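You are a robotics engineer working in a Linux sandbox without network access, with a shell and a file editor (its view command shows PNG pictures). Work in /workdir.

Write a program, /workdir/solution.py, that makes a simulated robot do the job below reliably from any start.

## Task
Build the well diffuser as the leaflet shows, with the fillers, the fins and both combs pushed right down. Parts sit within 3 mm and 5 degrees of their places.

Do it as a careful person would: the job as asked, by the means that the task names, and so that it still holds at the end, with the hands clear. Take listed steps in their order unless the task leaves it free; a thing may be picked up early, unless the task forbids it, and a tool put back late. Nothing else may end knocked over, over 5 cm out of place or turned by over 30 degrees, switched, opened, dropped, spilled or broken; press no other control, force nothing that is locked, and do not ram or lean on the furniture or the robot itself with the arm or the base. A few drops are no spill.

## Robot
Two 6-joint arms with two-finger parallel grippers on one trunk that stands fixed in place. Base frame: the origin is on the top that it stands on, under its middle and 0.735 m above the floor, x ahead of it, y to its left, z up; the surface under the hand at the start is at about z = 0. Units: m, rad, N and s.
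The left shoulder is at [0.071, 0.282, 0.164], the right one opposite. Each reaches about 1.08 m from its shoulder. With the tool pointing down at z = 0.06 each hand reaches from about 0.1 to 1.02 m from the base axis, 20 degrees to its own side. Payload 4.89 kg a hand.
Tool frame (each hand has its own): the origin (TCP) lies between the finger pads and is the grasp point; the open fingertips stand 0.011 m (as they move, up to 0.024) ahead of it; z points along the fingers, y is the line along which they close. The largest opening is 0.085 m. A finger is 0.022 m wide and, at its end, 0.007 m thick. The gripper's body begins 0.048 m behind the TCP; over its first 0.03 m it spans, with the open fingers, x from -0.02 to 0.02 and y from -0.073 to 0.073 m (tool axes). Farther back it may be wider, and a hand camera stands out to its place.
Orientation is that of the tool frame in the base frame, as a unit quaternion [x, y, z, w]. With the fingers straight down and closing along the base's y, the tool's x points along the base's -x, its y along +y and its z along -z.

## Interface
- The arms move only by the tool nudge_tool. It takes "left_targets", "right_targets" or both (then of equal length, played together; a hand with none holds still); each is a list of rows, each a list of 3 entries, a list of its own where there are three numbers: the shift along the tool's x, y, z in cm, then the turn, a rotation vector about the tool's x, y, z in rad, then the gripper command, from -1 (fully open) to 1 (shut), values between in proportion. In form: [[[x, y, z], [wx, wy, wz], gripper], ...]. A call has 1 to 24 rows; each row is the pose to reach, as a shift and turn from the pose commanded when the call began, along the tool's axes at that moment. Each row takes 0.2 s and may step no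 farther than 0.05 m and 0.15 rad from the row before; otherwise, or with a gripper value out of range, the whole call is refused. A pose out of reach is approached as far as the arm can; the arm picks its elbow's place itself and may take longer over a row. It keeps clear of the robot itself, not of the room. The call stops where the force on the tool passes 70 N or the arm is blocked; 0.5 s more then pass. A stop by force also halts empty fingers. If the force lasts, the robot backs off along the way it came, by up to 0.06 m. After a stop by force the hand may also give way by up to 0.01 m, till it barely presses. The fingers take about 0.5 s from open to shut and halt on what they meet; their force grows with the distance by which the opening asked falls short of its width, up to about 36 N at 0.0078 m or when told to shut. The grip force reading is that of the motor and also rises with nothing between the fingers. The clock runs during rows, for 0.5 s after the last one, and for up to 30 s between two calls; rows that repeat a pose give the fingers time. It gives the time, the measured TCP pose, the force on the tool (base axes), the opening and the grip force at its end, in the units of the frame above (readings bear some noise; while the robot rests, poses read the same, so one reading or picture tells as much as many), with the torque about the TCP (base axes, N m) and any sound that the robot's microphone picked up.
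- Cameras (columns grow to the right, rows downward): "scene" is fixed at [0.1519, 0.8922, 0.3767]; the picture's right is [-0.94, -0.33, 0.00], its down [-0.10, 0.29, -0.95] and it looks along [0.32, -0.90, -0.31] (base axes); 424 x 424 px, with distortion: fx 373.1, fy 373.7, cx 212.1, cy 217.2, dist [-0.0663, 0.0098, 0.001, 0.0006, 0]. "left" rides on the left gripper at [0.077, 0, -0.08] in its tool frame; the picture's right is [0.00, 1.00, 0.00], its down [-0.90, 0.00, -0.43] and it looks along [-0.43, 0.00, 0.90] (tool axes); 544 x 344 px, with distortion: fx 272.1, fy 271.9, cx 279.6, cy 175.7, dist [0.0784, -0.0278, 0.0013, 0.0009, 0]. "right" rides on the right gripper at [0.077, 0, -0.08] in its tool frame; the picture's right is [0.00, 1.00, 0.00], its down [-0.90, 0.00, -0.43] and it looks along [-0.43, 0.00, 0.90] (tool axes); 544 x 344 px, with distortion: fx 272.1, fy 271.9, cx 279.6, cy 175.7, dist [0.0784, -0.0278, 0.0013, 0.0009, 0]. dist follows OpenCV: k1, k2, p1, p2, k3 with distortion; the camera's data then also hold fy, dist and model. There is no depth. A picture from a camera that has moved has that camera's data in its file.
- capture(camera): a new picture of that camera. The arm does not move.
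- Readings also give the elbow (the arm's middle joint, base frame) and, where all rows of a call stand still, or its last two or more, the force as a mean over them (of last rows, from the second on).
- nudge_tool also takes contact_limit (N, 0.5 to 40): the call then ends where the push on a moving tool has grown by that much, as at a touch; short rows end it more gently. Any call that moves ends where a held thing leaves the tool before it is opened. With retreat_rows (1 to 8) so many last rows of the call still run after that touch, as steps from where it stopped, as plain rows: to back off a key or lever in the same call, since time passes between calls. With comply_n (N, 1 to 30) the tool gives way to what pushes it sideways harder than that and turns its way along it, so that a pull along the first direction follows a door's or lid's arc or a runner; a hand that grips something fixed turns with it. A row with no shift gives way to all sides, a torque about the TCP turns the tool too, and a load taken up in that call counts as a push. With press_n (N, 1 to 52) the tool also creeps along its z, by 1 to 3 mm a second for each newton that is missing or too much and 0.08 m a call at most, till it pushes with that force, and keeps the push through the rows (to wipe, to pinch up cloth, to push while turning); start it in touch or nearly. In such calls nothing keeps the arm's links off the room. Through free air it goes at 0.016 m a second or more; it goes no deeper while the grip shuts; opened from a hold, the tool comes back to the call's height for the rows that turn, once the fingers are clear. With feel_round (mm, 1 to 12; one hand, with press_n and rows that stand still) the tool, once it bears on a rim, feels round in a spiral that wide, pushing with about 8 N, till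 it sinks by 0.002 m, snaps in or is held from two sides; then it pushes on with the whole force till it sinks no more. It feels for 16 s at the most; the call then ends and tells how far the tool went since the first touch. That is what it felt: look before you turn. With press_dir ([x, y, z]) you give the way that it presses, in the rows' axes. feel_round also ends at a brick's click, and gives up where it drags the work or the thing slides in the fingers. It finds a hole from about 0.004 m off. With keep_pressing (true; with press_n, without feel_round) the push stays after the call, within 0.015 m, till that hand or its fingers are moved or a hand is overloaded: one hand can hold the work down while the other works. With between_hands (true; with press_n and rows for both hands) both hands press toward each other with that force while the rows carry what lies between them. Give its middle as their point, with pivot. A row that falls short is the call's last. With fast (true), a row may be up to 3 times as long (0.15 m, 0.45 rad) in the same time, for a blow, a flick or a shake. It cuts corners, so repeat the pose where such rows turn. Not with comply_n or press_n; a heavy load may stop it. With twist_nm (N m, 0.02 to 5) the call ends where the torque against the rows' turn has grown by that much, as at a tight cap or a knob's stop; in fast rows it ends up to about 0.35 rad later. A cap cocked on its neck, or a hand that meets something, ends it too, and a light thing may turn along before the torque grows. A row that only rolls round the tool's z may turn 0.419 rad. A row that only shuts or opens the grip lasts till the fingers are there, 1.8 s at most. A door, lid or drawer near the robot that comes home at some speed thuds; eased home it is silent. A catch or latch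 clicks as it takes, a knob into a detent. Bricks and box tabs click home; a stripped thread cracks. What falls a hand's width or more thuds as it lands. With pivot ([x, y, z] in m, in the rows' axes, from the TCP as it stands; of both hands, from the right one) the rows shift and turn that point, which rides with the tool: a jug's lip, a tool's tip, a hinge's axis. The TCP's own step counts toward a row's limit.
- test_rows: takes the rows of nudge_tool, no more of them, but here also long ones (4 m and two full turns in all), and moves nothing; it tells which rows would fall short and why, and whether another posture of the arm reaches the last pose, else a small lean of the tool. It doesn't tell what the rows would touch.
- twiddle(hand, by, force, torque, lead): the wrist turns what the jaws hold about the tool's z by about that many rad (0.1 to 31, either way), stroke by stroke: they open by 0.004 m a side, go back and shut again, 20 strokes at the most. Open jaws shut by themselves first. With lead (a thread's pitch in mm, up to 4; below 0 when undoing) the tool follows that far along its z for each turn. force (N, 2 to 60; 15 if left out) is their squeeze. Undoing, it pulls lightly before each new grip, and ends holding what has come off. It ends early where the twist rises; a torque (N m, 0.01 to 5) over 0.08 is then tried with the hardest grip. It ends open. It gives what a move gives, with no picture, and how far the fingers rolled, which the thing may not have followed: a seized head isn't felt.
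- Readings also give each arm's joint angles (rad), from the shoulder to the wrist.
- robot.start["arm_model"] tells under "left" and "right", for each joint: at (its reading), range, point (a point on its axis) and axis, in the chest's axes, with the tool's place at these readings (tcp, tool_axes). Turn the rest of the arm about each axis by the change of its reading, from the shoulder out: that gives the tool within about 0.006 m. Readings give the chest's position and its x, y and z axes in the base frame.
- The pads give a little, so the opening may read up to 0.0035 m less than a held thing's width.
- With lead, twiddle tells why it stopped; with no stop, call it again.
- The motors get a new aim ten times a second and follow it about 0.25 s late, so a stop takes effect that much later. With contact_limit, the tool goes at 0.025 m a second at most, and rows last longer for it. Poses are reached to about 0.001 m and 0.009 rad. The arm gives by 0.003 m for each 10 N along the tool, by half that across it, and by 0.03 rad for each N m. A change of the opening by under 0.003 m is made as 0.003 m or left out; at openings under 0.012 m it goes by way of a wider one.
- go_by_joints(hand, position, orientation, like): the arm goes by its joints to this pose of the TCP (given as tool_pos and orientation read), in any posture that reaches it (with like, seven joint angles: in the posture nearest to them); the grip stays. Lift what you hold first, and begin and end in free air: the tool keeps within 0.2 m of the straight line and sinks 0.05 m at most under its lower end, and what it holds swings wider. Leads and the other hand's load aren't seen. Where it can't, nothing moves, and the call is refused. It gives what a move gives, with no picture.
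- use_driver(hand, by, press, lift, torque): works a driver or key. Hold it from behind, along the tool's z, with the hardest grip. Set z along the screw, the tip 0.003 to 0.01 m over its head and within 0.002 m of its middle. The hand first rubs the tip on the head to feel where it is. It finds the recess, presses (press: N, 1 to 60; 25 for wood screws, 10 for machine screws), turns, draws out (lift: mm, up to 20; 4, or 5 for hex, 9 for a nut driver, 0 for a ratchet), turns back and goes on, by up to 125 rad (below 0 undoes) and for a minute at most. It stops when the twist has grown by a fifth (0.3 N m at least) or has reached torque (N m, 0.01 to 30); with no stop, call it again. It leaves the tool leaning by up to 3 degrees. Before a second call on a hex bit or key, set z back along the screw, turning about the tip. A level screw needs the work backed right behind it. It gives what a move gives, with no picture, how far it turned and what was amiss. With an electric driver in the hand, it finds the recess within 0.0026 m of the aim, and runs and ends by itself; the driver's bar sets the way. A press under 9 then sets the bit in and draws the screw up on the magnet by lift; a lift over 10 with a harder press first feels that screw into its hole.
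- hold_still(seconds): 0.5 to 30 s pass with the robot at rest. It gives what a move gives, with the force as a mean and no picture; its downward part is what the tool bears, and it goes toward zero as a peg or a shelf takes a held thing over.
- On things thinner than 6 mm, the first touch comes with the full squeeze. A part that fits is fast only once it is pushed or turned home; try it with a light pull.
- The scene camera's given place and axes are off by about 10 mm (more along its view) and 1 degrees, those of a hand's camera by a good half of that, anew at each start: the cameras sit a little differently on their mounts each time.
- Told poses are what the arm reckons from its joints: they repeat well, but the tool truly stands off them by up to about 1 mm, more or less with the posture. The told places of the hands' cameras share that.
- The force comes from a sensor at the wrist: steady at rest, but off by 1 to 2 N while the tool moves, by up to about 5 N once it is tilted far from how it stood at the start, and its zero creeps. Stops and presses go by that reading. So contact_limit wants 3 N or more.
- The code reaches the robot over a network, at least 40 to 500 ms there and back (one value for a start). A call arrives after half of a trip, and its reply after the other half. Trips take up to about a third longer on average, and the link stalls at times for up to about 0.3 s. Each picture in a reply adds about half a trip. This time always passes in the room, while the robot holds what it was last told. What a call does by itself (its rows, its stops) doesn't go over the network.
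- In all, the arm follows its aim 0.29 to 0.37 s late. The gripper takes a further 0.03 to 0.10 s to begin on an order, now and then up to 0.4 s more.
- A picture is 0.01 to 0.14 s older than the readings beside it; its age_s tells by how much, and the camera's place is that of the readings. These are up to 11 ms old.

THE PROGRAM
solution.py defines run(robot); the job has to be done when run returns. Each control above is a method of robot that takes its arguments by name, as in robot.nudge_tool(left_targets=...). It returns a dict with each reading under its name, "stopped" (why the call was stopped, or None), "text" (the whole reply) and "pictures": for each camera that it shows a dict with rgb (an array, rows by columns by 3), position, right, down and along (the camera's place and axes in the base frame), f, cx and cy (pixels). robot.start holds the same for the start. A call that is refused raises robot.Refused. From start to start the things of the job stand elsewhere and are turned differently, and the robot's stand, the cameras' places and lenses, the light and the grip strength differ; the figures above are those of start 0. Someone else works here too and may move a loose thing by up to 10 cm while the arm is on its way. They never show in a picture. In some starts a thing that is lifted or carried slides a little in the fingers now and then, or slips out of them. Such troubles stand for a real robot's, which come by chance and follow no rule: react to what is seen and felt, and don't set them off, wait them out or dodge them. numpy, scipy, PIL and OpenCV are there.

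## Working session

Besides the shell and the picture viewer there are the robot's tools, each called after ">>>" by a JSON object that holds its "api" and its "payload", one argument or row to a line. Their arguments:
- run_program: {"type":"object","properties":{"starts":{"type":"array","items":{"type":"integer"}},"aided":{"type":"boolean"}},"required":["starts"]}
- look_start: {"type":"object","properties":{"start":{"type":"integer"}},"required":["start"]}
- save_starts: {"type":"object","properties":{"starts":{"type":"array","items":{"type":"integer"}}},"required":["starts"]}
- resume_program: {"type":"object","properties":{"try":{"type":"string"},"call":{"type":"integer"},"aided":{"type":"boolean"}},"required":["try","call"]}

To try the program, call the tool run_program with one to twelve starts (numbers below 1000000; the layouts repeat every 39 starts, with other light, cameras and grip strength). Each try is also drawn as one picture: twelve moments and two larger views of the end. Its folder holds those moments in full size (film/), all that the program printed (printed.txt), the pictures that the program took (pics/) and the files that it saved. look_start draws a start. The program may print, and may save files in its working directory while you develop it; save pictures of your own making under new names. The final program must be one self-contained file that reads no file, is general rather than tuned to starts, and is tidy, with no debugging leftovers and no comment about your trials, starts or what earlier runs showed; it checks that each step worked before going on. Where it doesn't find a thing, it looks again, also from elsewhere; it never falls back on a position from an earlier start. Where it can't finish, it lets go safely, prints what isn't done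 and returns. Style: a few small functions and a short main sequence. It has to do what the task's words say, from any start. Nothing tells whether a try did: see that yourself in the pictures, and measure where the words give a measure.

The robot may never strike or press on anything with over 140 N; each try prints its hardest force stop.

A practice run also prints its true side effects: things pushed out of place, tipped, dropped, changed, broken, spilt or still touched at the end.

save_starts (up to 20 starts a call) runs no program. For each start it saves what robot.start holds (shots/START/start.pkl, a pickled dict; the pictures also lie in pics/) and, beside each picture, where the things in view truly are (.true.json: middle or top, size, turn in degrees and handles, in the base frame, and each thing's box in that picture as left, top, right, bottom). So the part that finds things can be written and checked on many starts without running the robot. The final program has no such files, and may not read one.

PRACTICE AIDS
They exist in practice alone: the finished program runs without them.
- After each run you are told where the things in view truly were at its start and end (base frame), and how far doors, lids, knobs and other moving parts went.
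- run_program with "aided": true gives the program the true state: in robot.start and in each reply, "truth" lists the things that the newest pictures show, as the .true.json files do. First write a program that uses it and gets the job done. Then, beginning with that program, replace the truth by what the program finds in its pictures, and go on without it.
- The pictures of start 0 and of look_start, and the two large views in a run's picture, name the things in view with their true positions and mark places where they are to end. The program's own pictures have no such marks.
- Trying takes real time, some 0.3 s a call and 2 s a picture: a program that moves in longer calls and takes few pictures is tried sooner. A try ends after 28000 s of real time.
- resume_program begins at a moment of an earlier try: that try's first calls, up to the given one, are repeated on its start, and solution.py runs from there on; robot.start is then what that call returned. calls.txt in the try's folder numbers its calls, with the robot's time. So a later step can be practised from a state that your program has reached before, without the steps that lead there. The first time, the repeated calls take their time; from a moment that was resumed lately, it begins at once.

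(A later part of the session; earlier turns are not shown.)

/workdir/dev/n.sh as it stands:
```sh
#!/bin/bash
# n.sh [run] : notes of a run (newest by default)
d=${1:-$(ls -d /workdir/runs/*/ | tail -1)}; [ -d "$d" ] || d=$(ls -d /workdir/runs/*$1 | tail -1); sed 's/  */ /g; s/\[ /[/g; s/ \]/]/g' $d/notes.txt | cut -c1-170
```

>>> {"api": "run_program", "payload": {
  "starts": [12,13,14,16,17,18,21,23,25,27],
  "aided": true
}}

```text
start 12: the program ran to its end; ended at 806 s after 612 calls; force stops 0; side effects: none; picture: runs/035_start12/film.png
truly, at the start (base frame, m): grooved backboard middle [0.319, 0.018, 0.016], turned -170.0 degrees; low well filler middle [0.216, -0.146, 0.012], turned -85.0 degrees; low well filler middle [0.276, -0.206, 0.012], turned -76.0 degrees; middling well filler middle [0.213, -0.283, 0.018], turned -113.0 degrees; middling well filler middle [0.417, -0.126, 0.018], turned -77.0 degrees; high well filler middle [0.42, -0.242, 0.024], turned 72.0 degrees; plywood fin middle [0.344, 0.384, 0.045], turned 4.0 degrees; plywood fin middle [0.346, 0.357, 0.045], turned 4.0 degrees; plywood fin middle [0.348, 0.329, 0.045], turned 4.0 degrees; plywood fin middle [0.35, 0.301, 0.045], turned 4.0 degrees; plywood fin middle [0.352, 0.273, 0.045], turned 4.0 degrees; plywood fin middle [0.354, 0.245, 0.045], turned 4.0 degrees; plywood fin middle [0.356, 0.217, 0.045], turned 4.0 degrees; plywood fin middle [0.358, 0.189, 0.045], turned 4.0 degrees; walnut comb middle [0.412, -0.38, 0.04], turned -34.0 degrees; walnut comb middle [0.392, -0.41, 0.04], turned -34.0 degrees
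truly, at the end (base frame, m): grooved backboard middle [0.32, 0.018, 0.016], turned -170.0 degrees; low well filler middle [0.219, 0.0, 0.03], turned 10.0 degrees; low well filler middle [0.42, 0.035, 0.03], turned 10.0 degrees; middling well filler middle [0.353, 0.023, 0.036], turned 10.0 degrees; high well filler middle [0.319, 0.018, 0.042], turned -170.0 degrees; plywood fin middle [0.437, 0.037, 0.045], turned -80.0 degrees; plywood fin middle [0.404, 0.032, 0.045], turned -80.0 degrees; plywood fin middle [0.37, 0.026, 0.045], turned -80.0 degrees; plywood fin middle [0.336, 0.02, 0.045], turned -80.0 degrees; plywood fin middle [0.303, 0.015, 0.045], turned -80.0 degrees; plywood fin middle [0.236, 0.004, 0.045], turned -80.0 degrees; plywood fin middle [0.202, -0.002, 0.045], turned -80.0 degrees; walnut comb middle [0.328, -0.035, 0.05], turned 10.0 degrees; walnut comb middle [0.311, 0.071, 0.05], turned 10.0 degrees; maple sample middle [0.34, -0.744, 0.008], turned -101.0 degrees; walnut sample middle [0.245, -0.688, 0.008], turned -92.0 degrees

start 13: the program ran to its end; ended at 857 s after 607 calls; force stops 0; side effects: none; picture: runs/035_start13/film.png
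truly, at the start (base frame, m): grooved backboard middle [0.346, 0.043, 0.016], turned -180.0 degrees; low well filler middle [0.281, -0.075, 0.012], turned -95.0 degrees; low well filler middle [0.289, -0.204, 0.012], turned -107.0 degrees; middling well filler middle [0.166, -0.187, 0.018], turned -119.0 degrees; middling well filler middle [0.413, -0.096, 0.018], turned -93.0 degrees; high well filler middle [0.408, -0.203, 0.024], turned -119.0 degrees; plywood fin middle [0.388, 0.506, 0.045], turned 14.0 degrees; plywood fin middle [0.395, 0.478, 0.045], turned 14.0 degrees; plywood fin middle [0.402, 0.451, 0.045], turned 14.0 degrees; plywood fin middle [0.408, 0.424, 0.045], turned 14.0 degrees; plywood fin middle [0.415, 0.397, 0.045], turned 14.0 degrees; plywood fin middle [0.422, 0.37, 0.045], turned 14.0 degrees; plywood fin middle [0.429, 0.343, 0.045], turned 14.0 degrees; plywood fin middle [0.435, 0.315, 0.045], turned 14.0 degrees; walnut comb middle [0.333, -0.296, 0.04], turned -2.0 degrees; walnut comb middle [0.332, -0.332, 0.04], turned -2.0 degrees
truly, at the end (base frame, m): grooved backboard middle [0.346, 0.043, 0.016], turned 180.0 degrees; low well filler middle [0.243, 0.044, 0.03], turned 0.0 degrees; low well filler middle [0.447, 0.043, 0.03], turned 0.0 degrees; middling well filler middle [0.379, 0.043, 0.036], turned 0.0 degrees; high well filler middle [0.345, 0.043, 0.042], turned 0.0 degrees; plywood fin middle [0.464, 0.044, 0.045], turned -90.0 degrees; plywood fin middle [0.43, 0.044, 0.045], turned -90.0 degrees; plywood fin middle [0.396, 0.044, 0.045], turned -90.0 degrees; plywood fin middle [0.362, 0.044, 0.045], turned -90.0 degrees; plywood fin middle [0.328, 0.044, 0.045], turned -90.0 degrees; plywood fin middle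 [0.26, 0.044, 0.045], turned -90.0 degrees; plywood fin middle [0.226, 0.044, 0.045], turned -90.0 degrees; walnut comb middle [0.345, -0.01, 0.05], turned 0.0 degrees; walnut comb middle [0.345, 0.098, 0.05], turned 180.0 degrees; two-inch tile block middle [0.385, 0.813, 0.025], turned -97.0 degrees; three-inch tile block middle [0.463, 0.806, 0.038], turned -96.0 degrees

start 14: the program ran to its end; ended at 822 s after 621 calls; force stops 0; side effects: none; picture: runs/035_start14/film.png
truly, at the start (base frame, m): grooved backboard middle [0.426, 0.036, 0.016], turned -92.0 degrees; low well filler middle [0.279, -0.16, 0.012], turned -139.0 degrees; middling well filler middle [0.148, -0.249, 0.018], turned -85.0 degrees; middling well filler middle [0.467, -0.17, 0.018], turned -105.0 degrees; high well filler middle [0.431, -0.258, 0.024], turned -121.0 degrees; plywood fin middle [0.473, 0.404, 0.045], turned -30.0 degrees; plywood fin middle [0.459, 0.379, 0.045], turned -30.0 degrees; plywood fin middle [0.445, 0.355, 0.045], turned -30.0 degrees; plywood fin middle [0.431, 0.331, 0.045], turned -30.0 degrees; plywood fin middle [0.417, 0.306, 0.045], turned -30.0 degrees; plywood fin middle [0.404, 0.282, 0.045], turned -30.0 degrees; plywood fin middle [0.39, 0.258, 0.045], turned -30.0 degrees; plywood fin middle [0.376, 0.234, 0.045], turned -30.0 degrees; walnut comb middle [0.38, -0.382, 0.04], turned -17.0 degrees; walnut comb middle [0.369, -0.416, 0.04], turned -17.0 degrees; leaflet middle [0.659, -0.023, 0.133], turned -95.0 degrees
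truly, at the end (base frame, m): grooved backboard middle [0.418, 0.036, 0.016], turned -91.0 degrees; low well filler middle [0.421, 0.138, 0.03], turned -91.0 degrees; middling well filler middle [0.419, 0.07, 0.036], turned -92.0 degrees; high well filler middle [0.418, 0.036, 0.042], turned -91.0 degrees; plywood fin middle [0.421, 0.155, 0.045], turned -1.0 degrees; plywood fin middle [0.42, 0.121, 0.045], turned -1.0 degrees; plywood fin middle [0.419, 0.087, 0.045], turned -1.0 degrees; plywood fin middle [0.418, 0.053, 0.045], turned -1.0 degrees; plywood fin middle [0.418, 0.019, 0.045], turned -1.0 degrees; plywood fin middle [0.417, -0.015, 0.045], turned -1.0 degrees; plywood fin middle [0.416, -0.049, 0.045], turned -1.0 degrees; plywood fin middle [0.415, -0.083, 0.045], turned -1.0 degrees; walnut comb middle [0.472, 0.035, 0.05], turned 89.0 degrees; walnut comb middle [0.364, 0.037, 0.05], turned 89.0 degrees; two-inch tile block middle [0.385, 0.763, 0.025], turned -97.0 degrees; three-inch tile block middle [0.463, 0.756, 0.038], turned -96.0 degrees

start 16: the program ran to its end; ended at 1002 s after 700 calls; force stops 0; side effects: none; picture: runs/035_start16/film.png
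truly, at the start (base frame, m): grooved backboard middle [0.369, 0.117, 0.016], turned 156.0 degrees; low well filler middle [0.362, -0.059, 0.012], turned -69.0 degrees; low well filler middle [0.288, -0.156, 0.012], turned -101.0 degrees; middling well filler middle [0.155, -0.167, 0.018], turned -78.0 degrees; middling well filler middle [0.412, -0.151, 0.018], turned -72.0 degrees; high well filler middle [0.543, -0.202, 0.024], turned -73.0 degrees; plywood fin middle [0.369, 0.529, 0.045], turned -12.0 degrees; plywood fin middle [0.363, 0.502, 0.045], turned -12.0 degrees; plywood fin middle [0.357, 0.474, 0.045], turned -12.0 degrees; plywood fin middle [0.351, 0.447, 0.045], turned -12.0 degrees; plywood fin middle [0.345, 0.419, 0.045], turned -12.0 degrees; plywood fin middle [0.34, 0.392, 0.045], turned -12.0 degrees; plywood fin middle [0.334, 0.365, 0.045], turned -12.0 degrees; plywood fin middle [0.328, 0.337, 0.045], turned -12.0 degrees; walnut comb middle [0.294, -0.313, 0.04], turned -20.0 degrees; walnut comb middle [0.282, -0.347, 0.04], turned -20.0 degrees
truly, at the end (base frame, m): grooved backboard middle [0.369, 0.119, 0.016], turned 156.0 degrees; low well filler middle [0.462, 0.077, 0.03], turned -24.0 degrees; low well filler middle [0.276, 0.16, 0.03], turned -24.0 degrees; middling well filler middle [0.338, 0.132, 0.036], turned -24.0 degrees; middling well filler middle [0.4, 0.105, 0.036], turned -24.0 degrees; high well filler middle [0.369, 0.119, 0.042], turned 156.0 degrees; plywood fin middle [0.26, 0.167, 0.045], turned -114.0 degrees; plywood fin middle [0.291, 0.153, 0.045], turned -114.0 degrees; plywood fin middle [0.323, 0.139, 0.045], turned -114.0 degrees; plywood fin middle [0.354, 0.126, 0.045], turned -114.0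 degrees; plywood fin middle [0.385, 0.112, 0.045], turned -114.0 degrees; plywood fin middle [0.416, 0.098, 0.045], turned -114.0 degrees; plywood fin middle [0.447, 0.084, 0.045], turned -114.0 degrees; plywood fin middle [0.478, 0.07, 0.045], turned -114.0 degrees; walnut comb middle [0.391, 0.168, 0.05], turned 156.0 degrees; walnut comb middle [0.347, 0.069, 0.05], turned -24.0 degrees

start 17: the program ran to its end; ended at 830 s after 626 calls; force stops 0; side effects: none; picture: runs/035_start17/film.png
truly, at the start (base frame, m): grooved backboard middle [0.218, -0.068, 0.016], turned -150.0 degrees; low well filler middle [0.261, -0.237, 0.012], turned -85.0 degrees; low well filler middle [0.217, -0.34, 0.012], turned -105.0 degrees; middling well filler middle [0.411, -0.275, 0.018], turned -82.0 degrees; high well filler middle [0.371, -0.373, 0.024], turned 64.0 degrees; plywood fin middle [0.4, 0.353, 0.045], turned -15.0 degrees; plywood fin middle [0.393, 0.325, 0.045], turned -15.0 degrees; plywood fin middle [0.386, 0.298, 0.045], turned -15.0 degrees; plywood fin middle [0.379, 0.271, 0.045], turned -15.0 degrees; plywood fin middle [0.372, 0.244, 0.045], turned -15.0 degrees; plywood fin middle [0.365, 0.217, 0.045], turned -15.0 degrees; plywood fin middle [0.357, 0.19, 0.045], turned -15.0 degrees; plywood fin middle [0.35, 0.163, 0.045], turned -15.0 degrees; walnut comb middle [0.343, -0.478, 0.04], turned -2.0 degrees; walnut comb middle [0.341, -0.514, 0.04], turned -2.0 degrees; leaflet middle [0.587, 0.014, 0.133], turned -87.0 degrees
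truly, at the end (base frame, m): grooved backboard middle [0.217, -0.065, 0.016], turned -150.0 degrees; low well filler middle [0.305, -0.014, 0.03], turned -150.0 degrees; middling well filler middle [0.188, -0.082, 0.036], turned -150.0 degrees; middling well filler middle [0.246, -0.048, 0.036], turned 30.0 degrees; high well filler middle [0.217, -0.065, 0.042], turned -150.0 degrees; plywood fin middle [0.319, -0.005, 0.045], turned -60.0 degrees; plywood fin middle [0.29, -0.022, 0.045], turned -60.0 degrees; plywood fin middle [0.261, -0.039, 0.045], turned -60.0 degrees; plywood fin middle [0.231, -0.056, 0.045], turned -60.0 degrees; plywood fin middle [0.202, -0.074, 0.045], turned -60.0 degrees; plywood fin middle [0.173, -0.091, 0.045], turned -60.0 degrees; plywood fin middle [0.143, -0.108, 0.045], turned -60.0 degrees; plywood fin middle [0.114, -0.125, 0.045], turned -60.0 degrees; walnut comb middle [0.244, -0.112, 0.05], turned 30.0 degrees; walnut comb middle [0.189, -0.019, 0.05], turned 30.0 degrees; maple sample middle [0.289, -0.844, 0.008], turned -102.0 degrees

start 18: the program ran to its end; ended at 1037 s after 605 calls; force stops 0; side effects: none; picture: runs/035_start18/film.png
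truly, at the start (base frame, m): grooved backboard middle [0.289, 0.098, 0.016], turned 19.0 degrees; low well filler middle [0.212, -0.071, 0.012], turned -87.0 degrees; low well filler middle [0.223, -0.152, 0.012], turned -118.0 degrees; middling well filler middle [0.212, -0.24, 0.018], turned -93.0 degrees; middling well filler middle [0.382, -0.135, 0.018], turned 2.0 degrees; high well filler middle [0.5, -0.214, 0.024], turned -84.0 degrees; plywood fin middle [0.336, 0.515, 0.045], turned 7.0 degrees; plywood fin middle [0.34, 0.487, 0.045], turned 7.0 degrees; plywood fin middle [0.343, 0.459, 0.045], turned 7.0 degrees; plywood fin middle [0.347, 0.432, 0.045], turned 7.0 degrees; plywood fin middle [0.35, 0.404, 0.045], turned 7.0 degrees; plywood fin middle [0.354, 0.376, 0.045], turned 7.0 degrees; plywood fin middle [0.357, 0.348, 0.045], turned 7.0 degrees; plywood fin middle [0.361, 0.321, 0.045], turned 7.0 degrees; walnut comb middle [0.442, -0.27, 0.04], turned -4.0 degrees; walnut comb middle [0.44, -0.306, 0.04], turned -4.0 degrees
truly, at the end (base frame, m): grooved backboard middle [0.29, 0.095, 0.016], turned 19.0 degrees; low well filler middle [0.194, 0.061, 0.03], turned 19.0 degrees; low well filler middle [0.386, 0.129, 0.03], turned 19.0 degrees; middling well filler middle [0.322, 0.106, 0.036], turned 19.0 degrees; middling well filler middle [0.258, 0.084, 0.036], turned 19.0 degrees; high well filler middle [0.29, 0.095, 0.042], turned 19.0 degrees; plywood fin middle [0.402, 0.134, 0.045], turned -71.0 degrees; plywood fin middle [0.37, 0.123, 0.045], turned -71.0 degrees; plywood fin middle [0.338, 0.112, 0.045], turned -71.0 degrees; plywood fin middle [0.306, 0.101, 0.045], turned -71.0 degrees; plywood fin middle [0.274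, 0.089, 0.045], turned -71.0 degrees; plywood fin middle [0.241, 0.078, 0.045], turned -71.0 degrees; plywood fin middle [0.209, 0.067, 0.045], turned -71.0 degrees; plywood fin middle [0.177, 0.056, 0.045], turned -71.0 degrees; walnut comb middle [0.308, 0.044, 0.05], turned 19.0 degrees; walnut comb middle [0.272, 0.146, 0.05], turned 19.0 degrees

start 21: the program ran to its end; ended at 846 s after 610 calls; force stops 0; side effects: none; picture: runs/035_start21/film.png
truly, at the start (base frame, m): grooved backboard middle [0.31, 0.015, 0.016], turned 20.0 degrees; low well filler middle [0.288, -0.139, 0.012], turned -88.0 degrees; low well filler middle [0.253, -0.199, 0.012], turned -96.0 degrees; middling well filler middle [0.256, -0.272, 0.018], turned -109.0 degrees; middling well filler middle [0.423, -0.158, 0.018], turned -113.0 degrees; high well filler middle [0.401, -0.281, 0.024], turned -99.0 degrees; plywood fin middle [0.474, 0.401, 0.045], turned -12.0 degrees; plywood fin middle [0.469, 0.373, 0.045], turned -12.0 degrees; plywood fin middle [0.463, 0.346, 0.045], turned -12.0 degrees; plywood fin middle [0.458, 0.318, 0.045], turned -12.0 degrees; plywood fin middle [0.452, 0.291, 0.045], turned -12.0 degrees; plywood fin middle [0.447, 0.264, 0.045], turned -12.0 degrees; plywood fin middle [0.441, 0.236, 0.045], turned -12.0 degrees; plywood fin middle [0.435, 0.209, 0.045], turned -12.0 degrees; walnut comb middle [0.463, -0.363, 0.04], turned 9.0 degrees; walnut comb middle [0.469, -0.399, 0.04], turned 9.0 degrees
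truly, at the end (base frame, m): grooved backboard middle [0.308, 0.019, 0.016], turned 20.0 degrees; low well filler middle [0.212, -0.016, 0.03], turned 20.0 degrees; low well filler middle [0.403, 0.054, 0.03], turned 20.0 degrees; middling well filler middle [0.339, 0.03, 0.036], turned 20.0 degrees; middling well filler middle [0.276, 0.007, 0.036], turned -160.0 degrees; high well filler middle [0.308, 0.019, 0.042], turned 20.0 degrees; plywood fin middle [0.42, 0.06, 0.045], turned -70.0 degrees; plywood fin middle [0.388, 0.049, 0.045], turned -70.0 degrees; plywood fin middle [0.356, 0.037, 0.045], turned -70.0 degrees; plywood fin middle [0.324, 0.025, 0.045], turned -70.0 degrees; plywood fin middle [0.292, 0.014, 0.045], turned -70.0 degrees; plywood fin middle [0.26, 0.002, 0.045], turned -70.0 degrees; plywood fin middle [0.228, -0.01, 0.045], turned -70.0 degrees; plywood fin middle [0.196, -0.021, 0.045], turned -70.0 degrees; walnut comb middle [0.326, -0.031, 0.05], turned 20.0 degrees; walnut comb middle [0.29, 0.07, 0.05], turned 20.0 degrees

start 23: the program ran to its end; ended at 1128 s after 659 calls; force stops 0; side effects: none; picture: runs/035_start23/film.png
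truly, at the start (base frame, m): grooved backboard middle [0.266, 0.123, 0.016], turned -166.0 degrees; low well filler middle [0.244, -0.029, 0.012], turned 98.0 degrees; low well filler middle [0.291, -0.143, 0.012], turned -81.0 degrees; middling well filler middle [0.318, -0.225, 0.018], turned -106.0 degrees; middling well filler middle [0.391, -0.076, 0.018], turned -13.0 degrees; high well filler middle [0.43, -0.205, 0.024], turned 26.0 degrees; plywood fin middle [0.448, 0.496, 0.045], turned 3.0 degrees; plywood fin middle [0.45, 0.468, 0.045], turned 3.0 degrees; plywood fin middle [0.451, 0.44, 0.045], turned 3.0 degrees; plywood fin middle [0.453, 0.412, 0.045], turned 3.0 degrees; plywood fin middle [0.455, 0.384, 0.045], turned 3.0 degrees; plywood fin middle [0.457, 0.356, 0.045], turned 3.0 degrees; plywood fin middle [0.458, 0.328, 0.045], turned 3.0 degrees; plywood fin middle [0.46, 0.301, 0.045], turned 3.0 degrees; walnut comb middle [0.293, -0.33, 0.04], turned -19.0 degrees; walnut comb middle [0.282, -0.364, 0.04], turned -19.0 degrees
truly, at the end (base frame, m): grooved backboard middle [0.266, 0.121, 0.016], turned -166.0 degrees; low well filler middle [0.167, 0.096, 0.03], turned 14.0 degrees; low well filler middle [0.365, 0.145, 0.03], turned 14.0 degrees; middling well filler middle [0.299, 0.129, 0.036], turned 14.0 degrees; middling well filler middle [0.233, 0.112, 0.036], turned 14.0 degrees; high well filler middle [0.266, 0.12, 0.042], turned -166.0 degrees; plywood fin middle [0.38, 0.15, 0.045], turned -76.0 degrees; plywood fin middle [0.347, 0.142, 0.045], turned -76.0 degrees; plywood fin middle [0.315, 0.133, 0.045], turned -76.0 degrees; plywood fin middle [0.282, 0.125, 0.045], turned -76.0 degrees; plywood fin middle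 [0.249, 0.117, 0.045], turned -76.0 degrees; plywood fin middle [0.216, 0.108, 0.045], turned -76.0 degrees; plywood fin middle [0.183, 0.1, 0.045], turned -76.0 degrees; plywood fin middle [0.15, 0.092, 0.045], turned -76.0 degrees; walnut comb middle [0.278, 0.069, 0.05], turned 14.0 degrees; walnut comb middle [0.282, -0.364, 0.04], turned -19.0 degrees
Not finished: a fallen comb was not found. Still to go in: comb, comb

start 25: the program ran to its end; ended at 772 s after 608 calls; force stops 0; side effects: none; picture: runs/035_start25/film.png
truly, at the start (base frame, m): grooved backboard middle [0.236, 0.053, 0.016], turned 23.0 degrees; low well filler middle [0.213, -0.126, 0.012], turned -89.0 degrees; low well filler middle [0.295, -0.217, 0.012], turned -90.0 degrees; middling well filler middle [0.235, -0.271, 0.018], turned -101.0 degrees; middling well filler middle [0.349, -0.12, 0.018], turned -72.0 degrees; high well filler middle [0.439, -0.237, 0.024], turned -105.0 degrees; plywood fin middle [0.429, 0.424, 0.045], turned -4.0 degrees; plywood fin middle [0.427, 0.396, 0.045], turned -4.0 degrees; plywood fin middle [0.425, 0.368, 0.045], turned -4.0 degrees; plywood fin middle [0.423, 0.34, 0.045], turned -4.0 degrees; plywood fin middle [0.421, 0.312, 0.045], turned -4.0 degrees; plywood fin middle [0.419, 0.284, 0.045], turned -4.0 degrees; plywood fin middle [0.416, 0.256, 0.045], turned -4.0 degrees; plywood fin middle [0.414, 0.228, 0.045], turned -4.0 degrees; walnut comb middle [0.327, -0.344, 0.04], turned 3.0 degrees; walnut comb middle [0.329, -0.38, 0.04], turned 3.0 degrees
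truly, at the end (base frame, m): grooved backboard middle [0.233, 0.059, 0.016], turned 23.0 degrees; low well filler middle [0.139, 0.018, 0.03], turned 23.0 degrees; low well filler middle [0.327, 0.099, 0.03], turned 23.0 degrees; middling well filler middle [0.264, 0.072, 0.036], turned 23.0 degrees; middling well filler middle [0.202, 0.045, 0.036], turned 23.0 degrees; high well filler middle [0.233, 0.058, 0.042], turned 23.0 degrees; plywood fin middle [0.342, 0.106, 0.045], turned -67.0 degrees; plywood fin middle [0.311, 0.093, 0.045], turned -67.0 degrees; plywood fin middle [0.28, 0.079, 0.045], turned -67.0 degrees; plywood fin middle [0.249, 0.066, 0.045], turned -67.0 degrees; plywood fin middle [0.217, 0.053, 0.045], turned -67.0 degrees; plywood fin middle [0.186, 0.039, 0.045], turned -67.0 degrees; plywood fin middle [0.155, 0.026, 0.045], turned -67.0 degrees; plywood fin middle [0.123, 0.012, 0.045], turned -67.0 degrees; walnut comb middle [0.254, 0.009, 0.05], turned -157.0 degrees; walnut comb middle [0.212, 0.109, 0.05], turned -157.0 degrees

start 27: the program ran to its end; ended at 930 s after 633 calls; force stops 0; side effects: none; picture: runs/035_start27/film.png
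truly, at the start (base frame, m): grooved backboard middle [0.214, 0.072, 0.016], turned -13.0 degrees; low well filler middle [0.265, -0.082, 0.012], turned -91.0 degrees; low well filler middle [0.133, -0.095, 0.012], turned -121.0 degrees; middling well filler middle [0.11, -0.213, 0.018], turned -97.0 degrees; middling well filler middle [0.376, -0.139, 0.018], turned 104.0 degrees; high well filler middle [0.297, -0.213, 0.024], turned -99.0 degrees; plywood fin middle [0.314, 0.492, 0.045], turned -10.0 degrees; plywood fin middle [0.309, 0.464, 0.045], turned -10.0 degrees; plywood fin middle [0.304, 0.437, 0.045], turned -10.0 degrees; plywood fin middle [0.299, 0.409, 0.045], turned -10.0 degrees; plywood fin middle [0.294, 0.382, 0.045], turned -10.0 degrees; plywood fin middle [0.289, 0.354, 0.045], turned -10.0 degrees; plywood fin middle [0.284, 0.326, 0.045], turned -10.0 degrees; plywood fin middle [0.279, 0.299, 0.045], turned -10.0 degrees; walnut comb middle [0.311, -0.325, 0.04], turned -29.0 degrees; leaflet middle [0.539, 0.118, 0.133], turned -90.0 degrees
truly, at the end (base frame, m): grooved backboard middle [0.215, 0.071, 0.016], turned -13.0 degrees; low well filler middle [0.116, 0.094, 0.03], turned -13.0 degrees; middling well filler middle [0.182, 0.079, 0.036], turned -13.0 degrees; middling well filler middle [0.248, 0.063, 0.036], turned 167.0 degrees; high well filler middle [0.215, 0.071, 0.042], turned -13.0 degrees; plywood fin middle [0.1, 0.098, 0.045], turned -103.0 degrees; plywood fin middle [0.133, 0.09, 0.045], turned -103.0 degrees; plywood fin middle [0.166, 0.083, 0.045], turned -103.0 degrees; plywood fin middle [0.199, 0.075, 0.045], turned -103.0 degrees; plywood fin middle [0.232, 0.067, 0.045], turned -103.0 degrees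; plywood fin middle [0.265, 0.059, 0.045], turned -103.0 degrees; plywood fin middle [0.298, 0.051, 0.045], turned -103.0 degrees; plywood fin middle [0.331, 0.043, 0.045], turned -103.0 degrees; walnut comb middle [0.228, 0.124, 0.05], turned -13.0 degrees; walnut comb middle [0.203, 0.018, 0.05], turned -13.0 degrees; leaflet middle [0.453, -0.945, 0.133], turned -97.0 degrees
```

```bash
cd /workdir; ls; ls dev src; wc -l src/*.py; cd dev; ./n.sh 035_start23 | head -120
```

```text
__pycache__
dev
pics
runs
shots
solution.py
src
start0
dev:
build.sh
cal1.py
col.py
col2.py
core.py
d.sh
e1.py
g.py
held.pkl
held.py
inject.py
lay.py
layouts.py
lib0.py
lib1.py
lm.py
m.png
m2.png
m_left.png
m_right.png
mont.py
mounts.pkl
n.sh
pr.sh
replay.py
resume.py
s.sh
sb.pkl
sb.py
st.pkl
st.py
strip.py
sub.py
t1.py
t10.py
t11.py
t12.py
t13.py
t14.py
t15.py
t2.py
t20.py
t21.py
t22.py
t23.py
t24.py
t25.py
t26.py
t27.py
t28.py
t29.py
t3.py
t4.py
t5.py
t6.py
t7.py
t8.py
t9.py
trace.py
tv.pkl
tv.py
tv2.py
tv3.py
tv4.py
x1.py
x2.py
x3.py
x4.py
x5.py

src:
a_base.py
b_vision.py
c_things.py
c_ustrays.py
d_arm.py
e_bench.py
f_job.py
   64 src/a_base.py
  239 src/b_vision.py
  269 src/c_things.py
   98 src/c_ustrays.py
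  204 src/d_arm.py
  286 src/e_bench.py
  368 src/f_job.py
 1528 total
[5] board outline 0.938
[8] board outline 0.931
[8] calibrating left 0 0.998 [0.26 0.125] 0.251 [-0. -0. 1.9]
[11] calibrating left 1 0.999 [0.265 0.124] 0.254 [4. 3. 2.2]
[14] calibrating left 2 0.994 [0.266 0.123] 0.25 [3.1 4.4 2.8]
[17] calibrating left 3 0.996 [0.265 0.123] 0.246 [3.6 2.3 2.5]
[20] calibrating left 4 0.995 [0.266 0.123] 0.245 [3.7 2.9 2.6]
[20] sighting fin 0.519 1 [0.439 0.397]
[20] sighting low filler 0.754 0.956 [0.289 -0.144]
[20] sighting low filler 0.716 0.93 [0.243 -0.029]
[20] sighting middling filler 0.774 0.927 [0.39 -0.077]
[20] sighting middling filler 0.688 0.89 [0.318 -0.228]
[20] sighting high filler 0.65 0.872 [0.43 -0.209]
[29] board outline 0.892
[29] calibrating right 0 0.996 [0.27 0.122] 0.243 [0. 0.2 6.4]
[32] calibrating right 1 0.998 [0.266 0.121] 0.245 [3.4 -3.4 6.1]
[35] calibrating right 2 0.99 [0.266 0.122] 0.243 [2.2 -1.3 6.7]
[38] calibrating right 3 0.992 [0.266 0.122] 0.246 [1.7 -0.9 6.5]
[41] calibrating right 4 0.993 [0.266 0.122] 0.247 [1.5 -1.2 6.5]
[41] sighting comb 0.624 1 [0.286 -0.351]
[47] sighting fin 0.587 1 [0.452 0.398]
[49] == low filler left at [0.243 -0.029 0.012] grip 0 [-0. 0. 0.019] 1.22e-16
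[52] part low filler 0.861 0.892 [0.2 0.2 5.8] [0.671 0.505] -0.268
[56] pinch True [-0.216 -0.169 0.334] [0. 0.6 1.2]
[57] gripped 0.0284
[62] board 0.979 outline 1 [-0.058 0.524] -1.43
[62] true in hand [0.529 0.457 -0.174] tilt 0
[62] held 0.791 change [1. -0.2 -1.3] -8.86
[64] lowered True off [0.165 -0.094 0.663] [0.2 -0.2 -0.2]
[66] push 9.8 -> [-0.8 -0.4 1.4] [-0.1 -0.2 0.2]
[66] pushed False off [0.165 -0.294 -0.837] [-0.8 -0.4 1.4]
[69] leans []
[69] board 0.975 outline 0 [-0.139 0.2] -0.242
[69] check 80 0
[74] == low filler right at [0.291 -0.144 0.012] grip 0 [-0. 0. 0.019] 1.22e-16
[77] part low filler 0.853 0.916 [0.2 0.2 5.7] [0.416 -0.314] 3.97
[82] pinch True [0.318 -0.121 -0.182] [0. -1. 0.1]
[83] gripped 0.0284
[88] board 0.98 outline 1 [-0.08 -0.761] 1.8
[88] true in hand [0.7 0.1 -2.5] tilt 0
[88] held 0.847 change [0.6 0. -4.4] 0.561
[91] lowered True off [-0.039 0.119 0.712] [1.8 1.9 1.6]
[93] push 10.8 -> [0.6 2.8 1.6] [0. -0.4 0.1]
[93] pushed False off [-0.1 -0.2 -1.2] [0.6 2.8 1.6]
[96] leans []
[96] board 0.971 outline 3 [0.006 -0.637] -1.59
[96] check 80 0
[98] == middling filler right at [0.39 -0.076 0.018] grip 0 [-0. 0. 0.021] 1.22e-16
[101] part middling filler 0.848 0.944 [0.3 0.1 4.5] [0.134 -0.671] 1.44
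[104] pinch True [-0.06 -0.272 0.078] [-0.1 -0.1 0.2]
[105] gripped 0.0284
[110] board 0.914 outline 2 [0.039 0.714] 0.238
[110] true in hand [0.361 0.084 -0.083] tilt 0
[110] held 0.918 change [1.1 0.1 -1.5] 7.35
[112] lowered True off [-0.556 0.426 0.156] [0. 0. 0.2]
[114] push 10.4 -> [0.4 2.2 3.3] [0. -0.2 0.1]
[114] pushed False off [-0.4 0.6 -1.9] [0.4 2.2 3.3]
[117] leans []
[117] board 0.925 outline 1 [-0.053 -0.481] 0.48
[117] check 80 0
[119] == middling filler right at [0.316 -0.225 0.018] grip 0 [0. -0. 0.021] -1.22e-16
[122] part middling filler 0.856 0.978 [0.2 0.1 4.6] [-1.2 -0.5] -1.43
[126] pinch True [-1.3 0.4 0.4] [0.3 -0.6 0.2]
[127] gripped 0.0284
[132] board 0.892 outline 3 [0.008 0.13] 0.242
[132] true in hand [0.686 -0.003 0.341] tilt 0
[132] held 0.774 change [-0.3 0. -1.3] -3.3
[137] lowered True off [-0.416 0.625 0.767] [0.9 2.5 2.1]
[139] push 10.2 -> [0.9 3.5 3.5] [0. -0.1 0.1]
[139] pushed False off [-0.3 0.5 -1.8] [0.9 3.5 3.5]
[142] leans []
[142] board 0.91 outline 0 [-0.058 -0.224] -0.744
[142] check 80 0
[144] == high filler right at [0.429 -0.206 0.024] grip 0 [0. -0. 0.037] -1.22e-16
[148] part high filler 0.843 0.905 [0.3 0.1 5.1] [-0.588 -0.805] 6.63
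[151] pinch True [-0.1 0.3 1.2] [0.3 0. 0.5]
[152] gripped 0.0288
[158] board 0.911 outline 0 [0.014 -0.068] 0.325
[158] true in hand [0.852 0.349 -0.23] tilt 1
[158] held 0.679 change [0.4 0. -1.8] 5.99
[161] lowered True off [-0.3 0.1 1.] [1. 2.5 1.3]
[163] push 10.2 -> [0.2 2.8 1.1] [-0.1 -0.2 0.1]
[163] pushed False off [-0. -0.2 -1.8] [0.2 2.8 1.1]
[166] leans []
[166] board 0.861 outline 0 [-0.1 -0.401] 0.0652
[166] check 80 0
[171] == fin left at [0.457 0.3 0.045] grip 0 [-0.016 0. 0.041] 1.22e-16
[179] part fin 0.784 0.915 [0.2 0.1 2.5] [3.3 0.3] 8.08
[179] ends 0.775
[183] pinch True [-0.327 -0.338 -0.123] [0.3 0. 0.6]
[184] gripped 0.004
[189] board 0.927 outline 1 [-0.089 0.691] -1.61
[189] true in hand [-0.072 0.176 0.107] tilt 0
[192] push 11.8 -> [0.4 -0.8 1.8] [-1.2 0.1 0.4]
[192] rested [-0.857 -0.33 0.182] [-2.1 -0. 0.6] [0.4 -0.8 1.8]
[193] board 0.952 outline 4 [-0.243 0.092] 0.135
[193] true in hand [0.246 0.722 -0.] tilt 0
[200] fed True left 4.1
[201] lowered True off [0.163 -0.208 0.194] [0.1 -0.4 1.]
[203] push 11 -> [-0.1 -2.3 1.5] [0.3 0.6 0.4]
[203] pushed False off [0.363 0.092 0.194] [-0.1 -2.3 1.5]
[206] leans []
[206] board 0.878 outline 1 [0.155 -0.512] 3.15
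[211] seated 0.0405 [-0.3 1.3]
[211] ends 1
[213] == fin left at [0.455 0.328 0.045] grip 0 [-0.016 0. 0.041] 1.22e-16
[221] part fin 0.78 0.821 [0.2 0.1 2.8] [3. 0.4] 7.83
[221] ends 0.776
[226] pinch True [0.358 0.217 0.618] [0.7 -0.2 -0.1]
[227] gripped 0.004
[228] TEXT stopped in row 3 (left hand): the held thing left the tool; the commanded pose is now the measured one
[228] DROPPED fin [0.442 0.328 0.111]
[254] stray? 0.854 0.0744 0 [0.457 0.328 0.045] [-0.001 0.002 1.]
[254] stray? 0.435 -0.00507 0.008 [0.183 0.102 0.038] [0.05 -0.321 0.946]
[254] stray? 0.863 0.0743 0 [0.457 0.328 0.045] [-0.001 0.003 1.]
[254] stray? 0.854 0.0743 0 [0.457 0.328 0.045] [0.001 -0.002 1.]
[254] stray? 0.832 0.0744 0 [0.457 0.328 0.045] [0.001 0.001 -1.]
[254] stray? 0.851 0.0743 0 [0.457 0.328 0.045] [-0.001 0.002 1.]
[254] cuts [2.58, 0.32]
[254] stray 0.9 [0.457 0.328 0.045] [-0.001 0.003 1.]
```

```bash
cd /workdir/dev; python3 g.py 035 | head -150
```

```text
035_start12 takes 15 ends>=0.69 seat [0.8 1.6 1.9] board>=0.69 inhand [0.85 0.74 0.59] arms rrrrrllllllllrr 
035_start13 takes 15 ends>=0.74 seat [1.19 1.4  0.6 ] board>=0.70 inhand [0.85 0.37 0.63] arms rrrrrllllllllrr 
035_start14 takes 15 ends>=0.52 seat [0.85 1.1  0.98] board>=0.72 inhand [0.82 1.   0.53] arms rrrlrllllllllrr 
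035_start16 takes 17 ends>=0.70 seat [1.6 1.2 1.2] board>=0.53 inhand [0.2  0.49 0.91] arms rrrrrrlllllllllrl 
     [158] TEXT stopped in row 6 (right hand): the held thing left the tool; the commanded pose is now the measured one
     [158] DROPPED high filler [ 0.498 -0.116 0.147]
     [184] stray 1.18 [ 0.487 -0.101 0.015] [0. 1. 0.]
     [438] TEXT stopped in row 3 (left hand): the held thing left the tool; the commanded pose is now the measured one
     [438] DROPPED fin [0.341 0.476 0.11 ]
     [464] stray 0.86 [0.355 0.474 0.045] [ 0.001 -0.002 1. ]
035_start17 takes 15 ends>=0.62 seat [1.35 1.5  1.7 ] board>=0.67 inhand [0.63 0.35 0.53] arms rllrrllllllllrr 
     [551] felt False off [-0.3 0.3 -1.3] [ 1.1 -0.3 0.5]
035_start18 takes 15 ends>=0.64 seat [1.16 1.9  1.5 ] board>=0.61 inhand [0.79 0.74 0.45] arms rrrrrllllllllrr 
035_start21 takes 16 ends>=0.57 seat [1.6 1.3 1.5] board>=0.65 inhand [1.3 0.6 3.6] arms rrrrrrllllllllrr 
035_start23 takes 15 ends>=0.07 seat [1.29 0.73 1.3 ] board>=0.70 inhand [0.85 0.46 2.5 ] arms lrrrrlllllllllr Not finished: a fallen comb was not found. Still to go in: comb, comb
     [228] TEXT stopped in row 3 (left hand): the held thing left the tool; the commanded pose is now the measured one
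     [228] DROPPED fin [0.442 0.328 0.111]
     [254] stray 0.9 [0.457 0.328 0.045] [-0.001 0.003 1. ]
     [540] ends 0.492
     [572] ends 0.4
     [577] ends 0.0702
     [606] stray 0.467 [0.278 0.069 0.05 ] [-0.001 0.002 1. ]
     [631] stray 0.465 [0.278 0.069 0.05 ] [-0.001 0.002 1. ]
     [656] stray 0.449 [0.278 0.069 0.05 ] [-0. 0.001 1. ]
035_start25 takes 15 ends>=0.71 seat [1.72 0.74 1.9 ] board>=0.71 inhand [0.71 0.7  0.49] arms rrrrrllllllllrr 
035_start27 takes 15 ends>=0.53 seat [1.18 1.7  1.4 ] board>=0.64 inhand [0.68 0.77 0.59] arms rrrrrllllllllrl 
     [531] felt False off [-3.4 0.6 14.1] [-0.1 -0.5 1.2]
```

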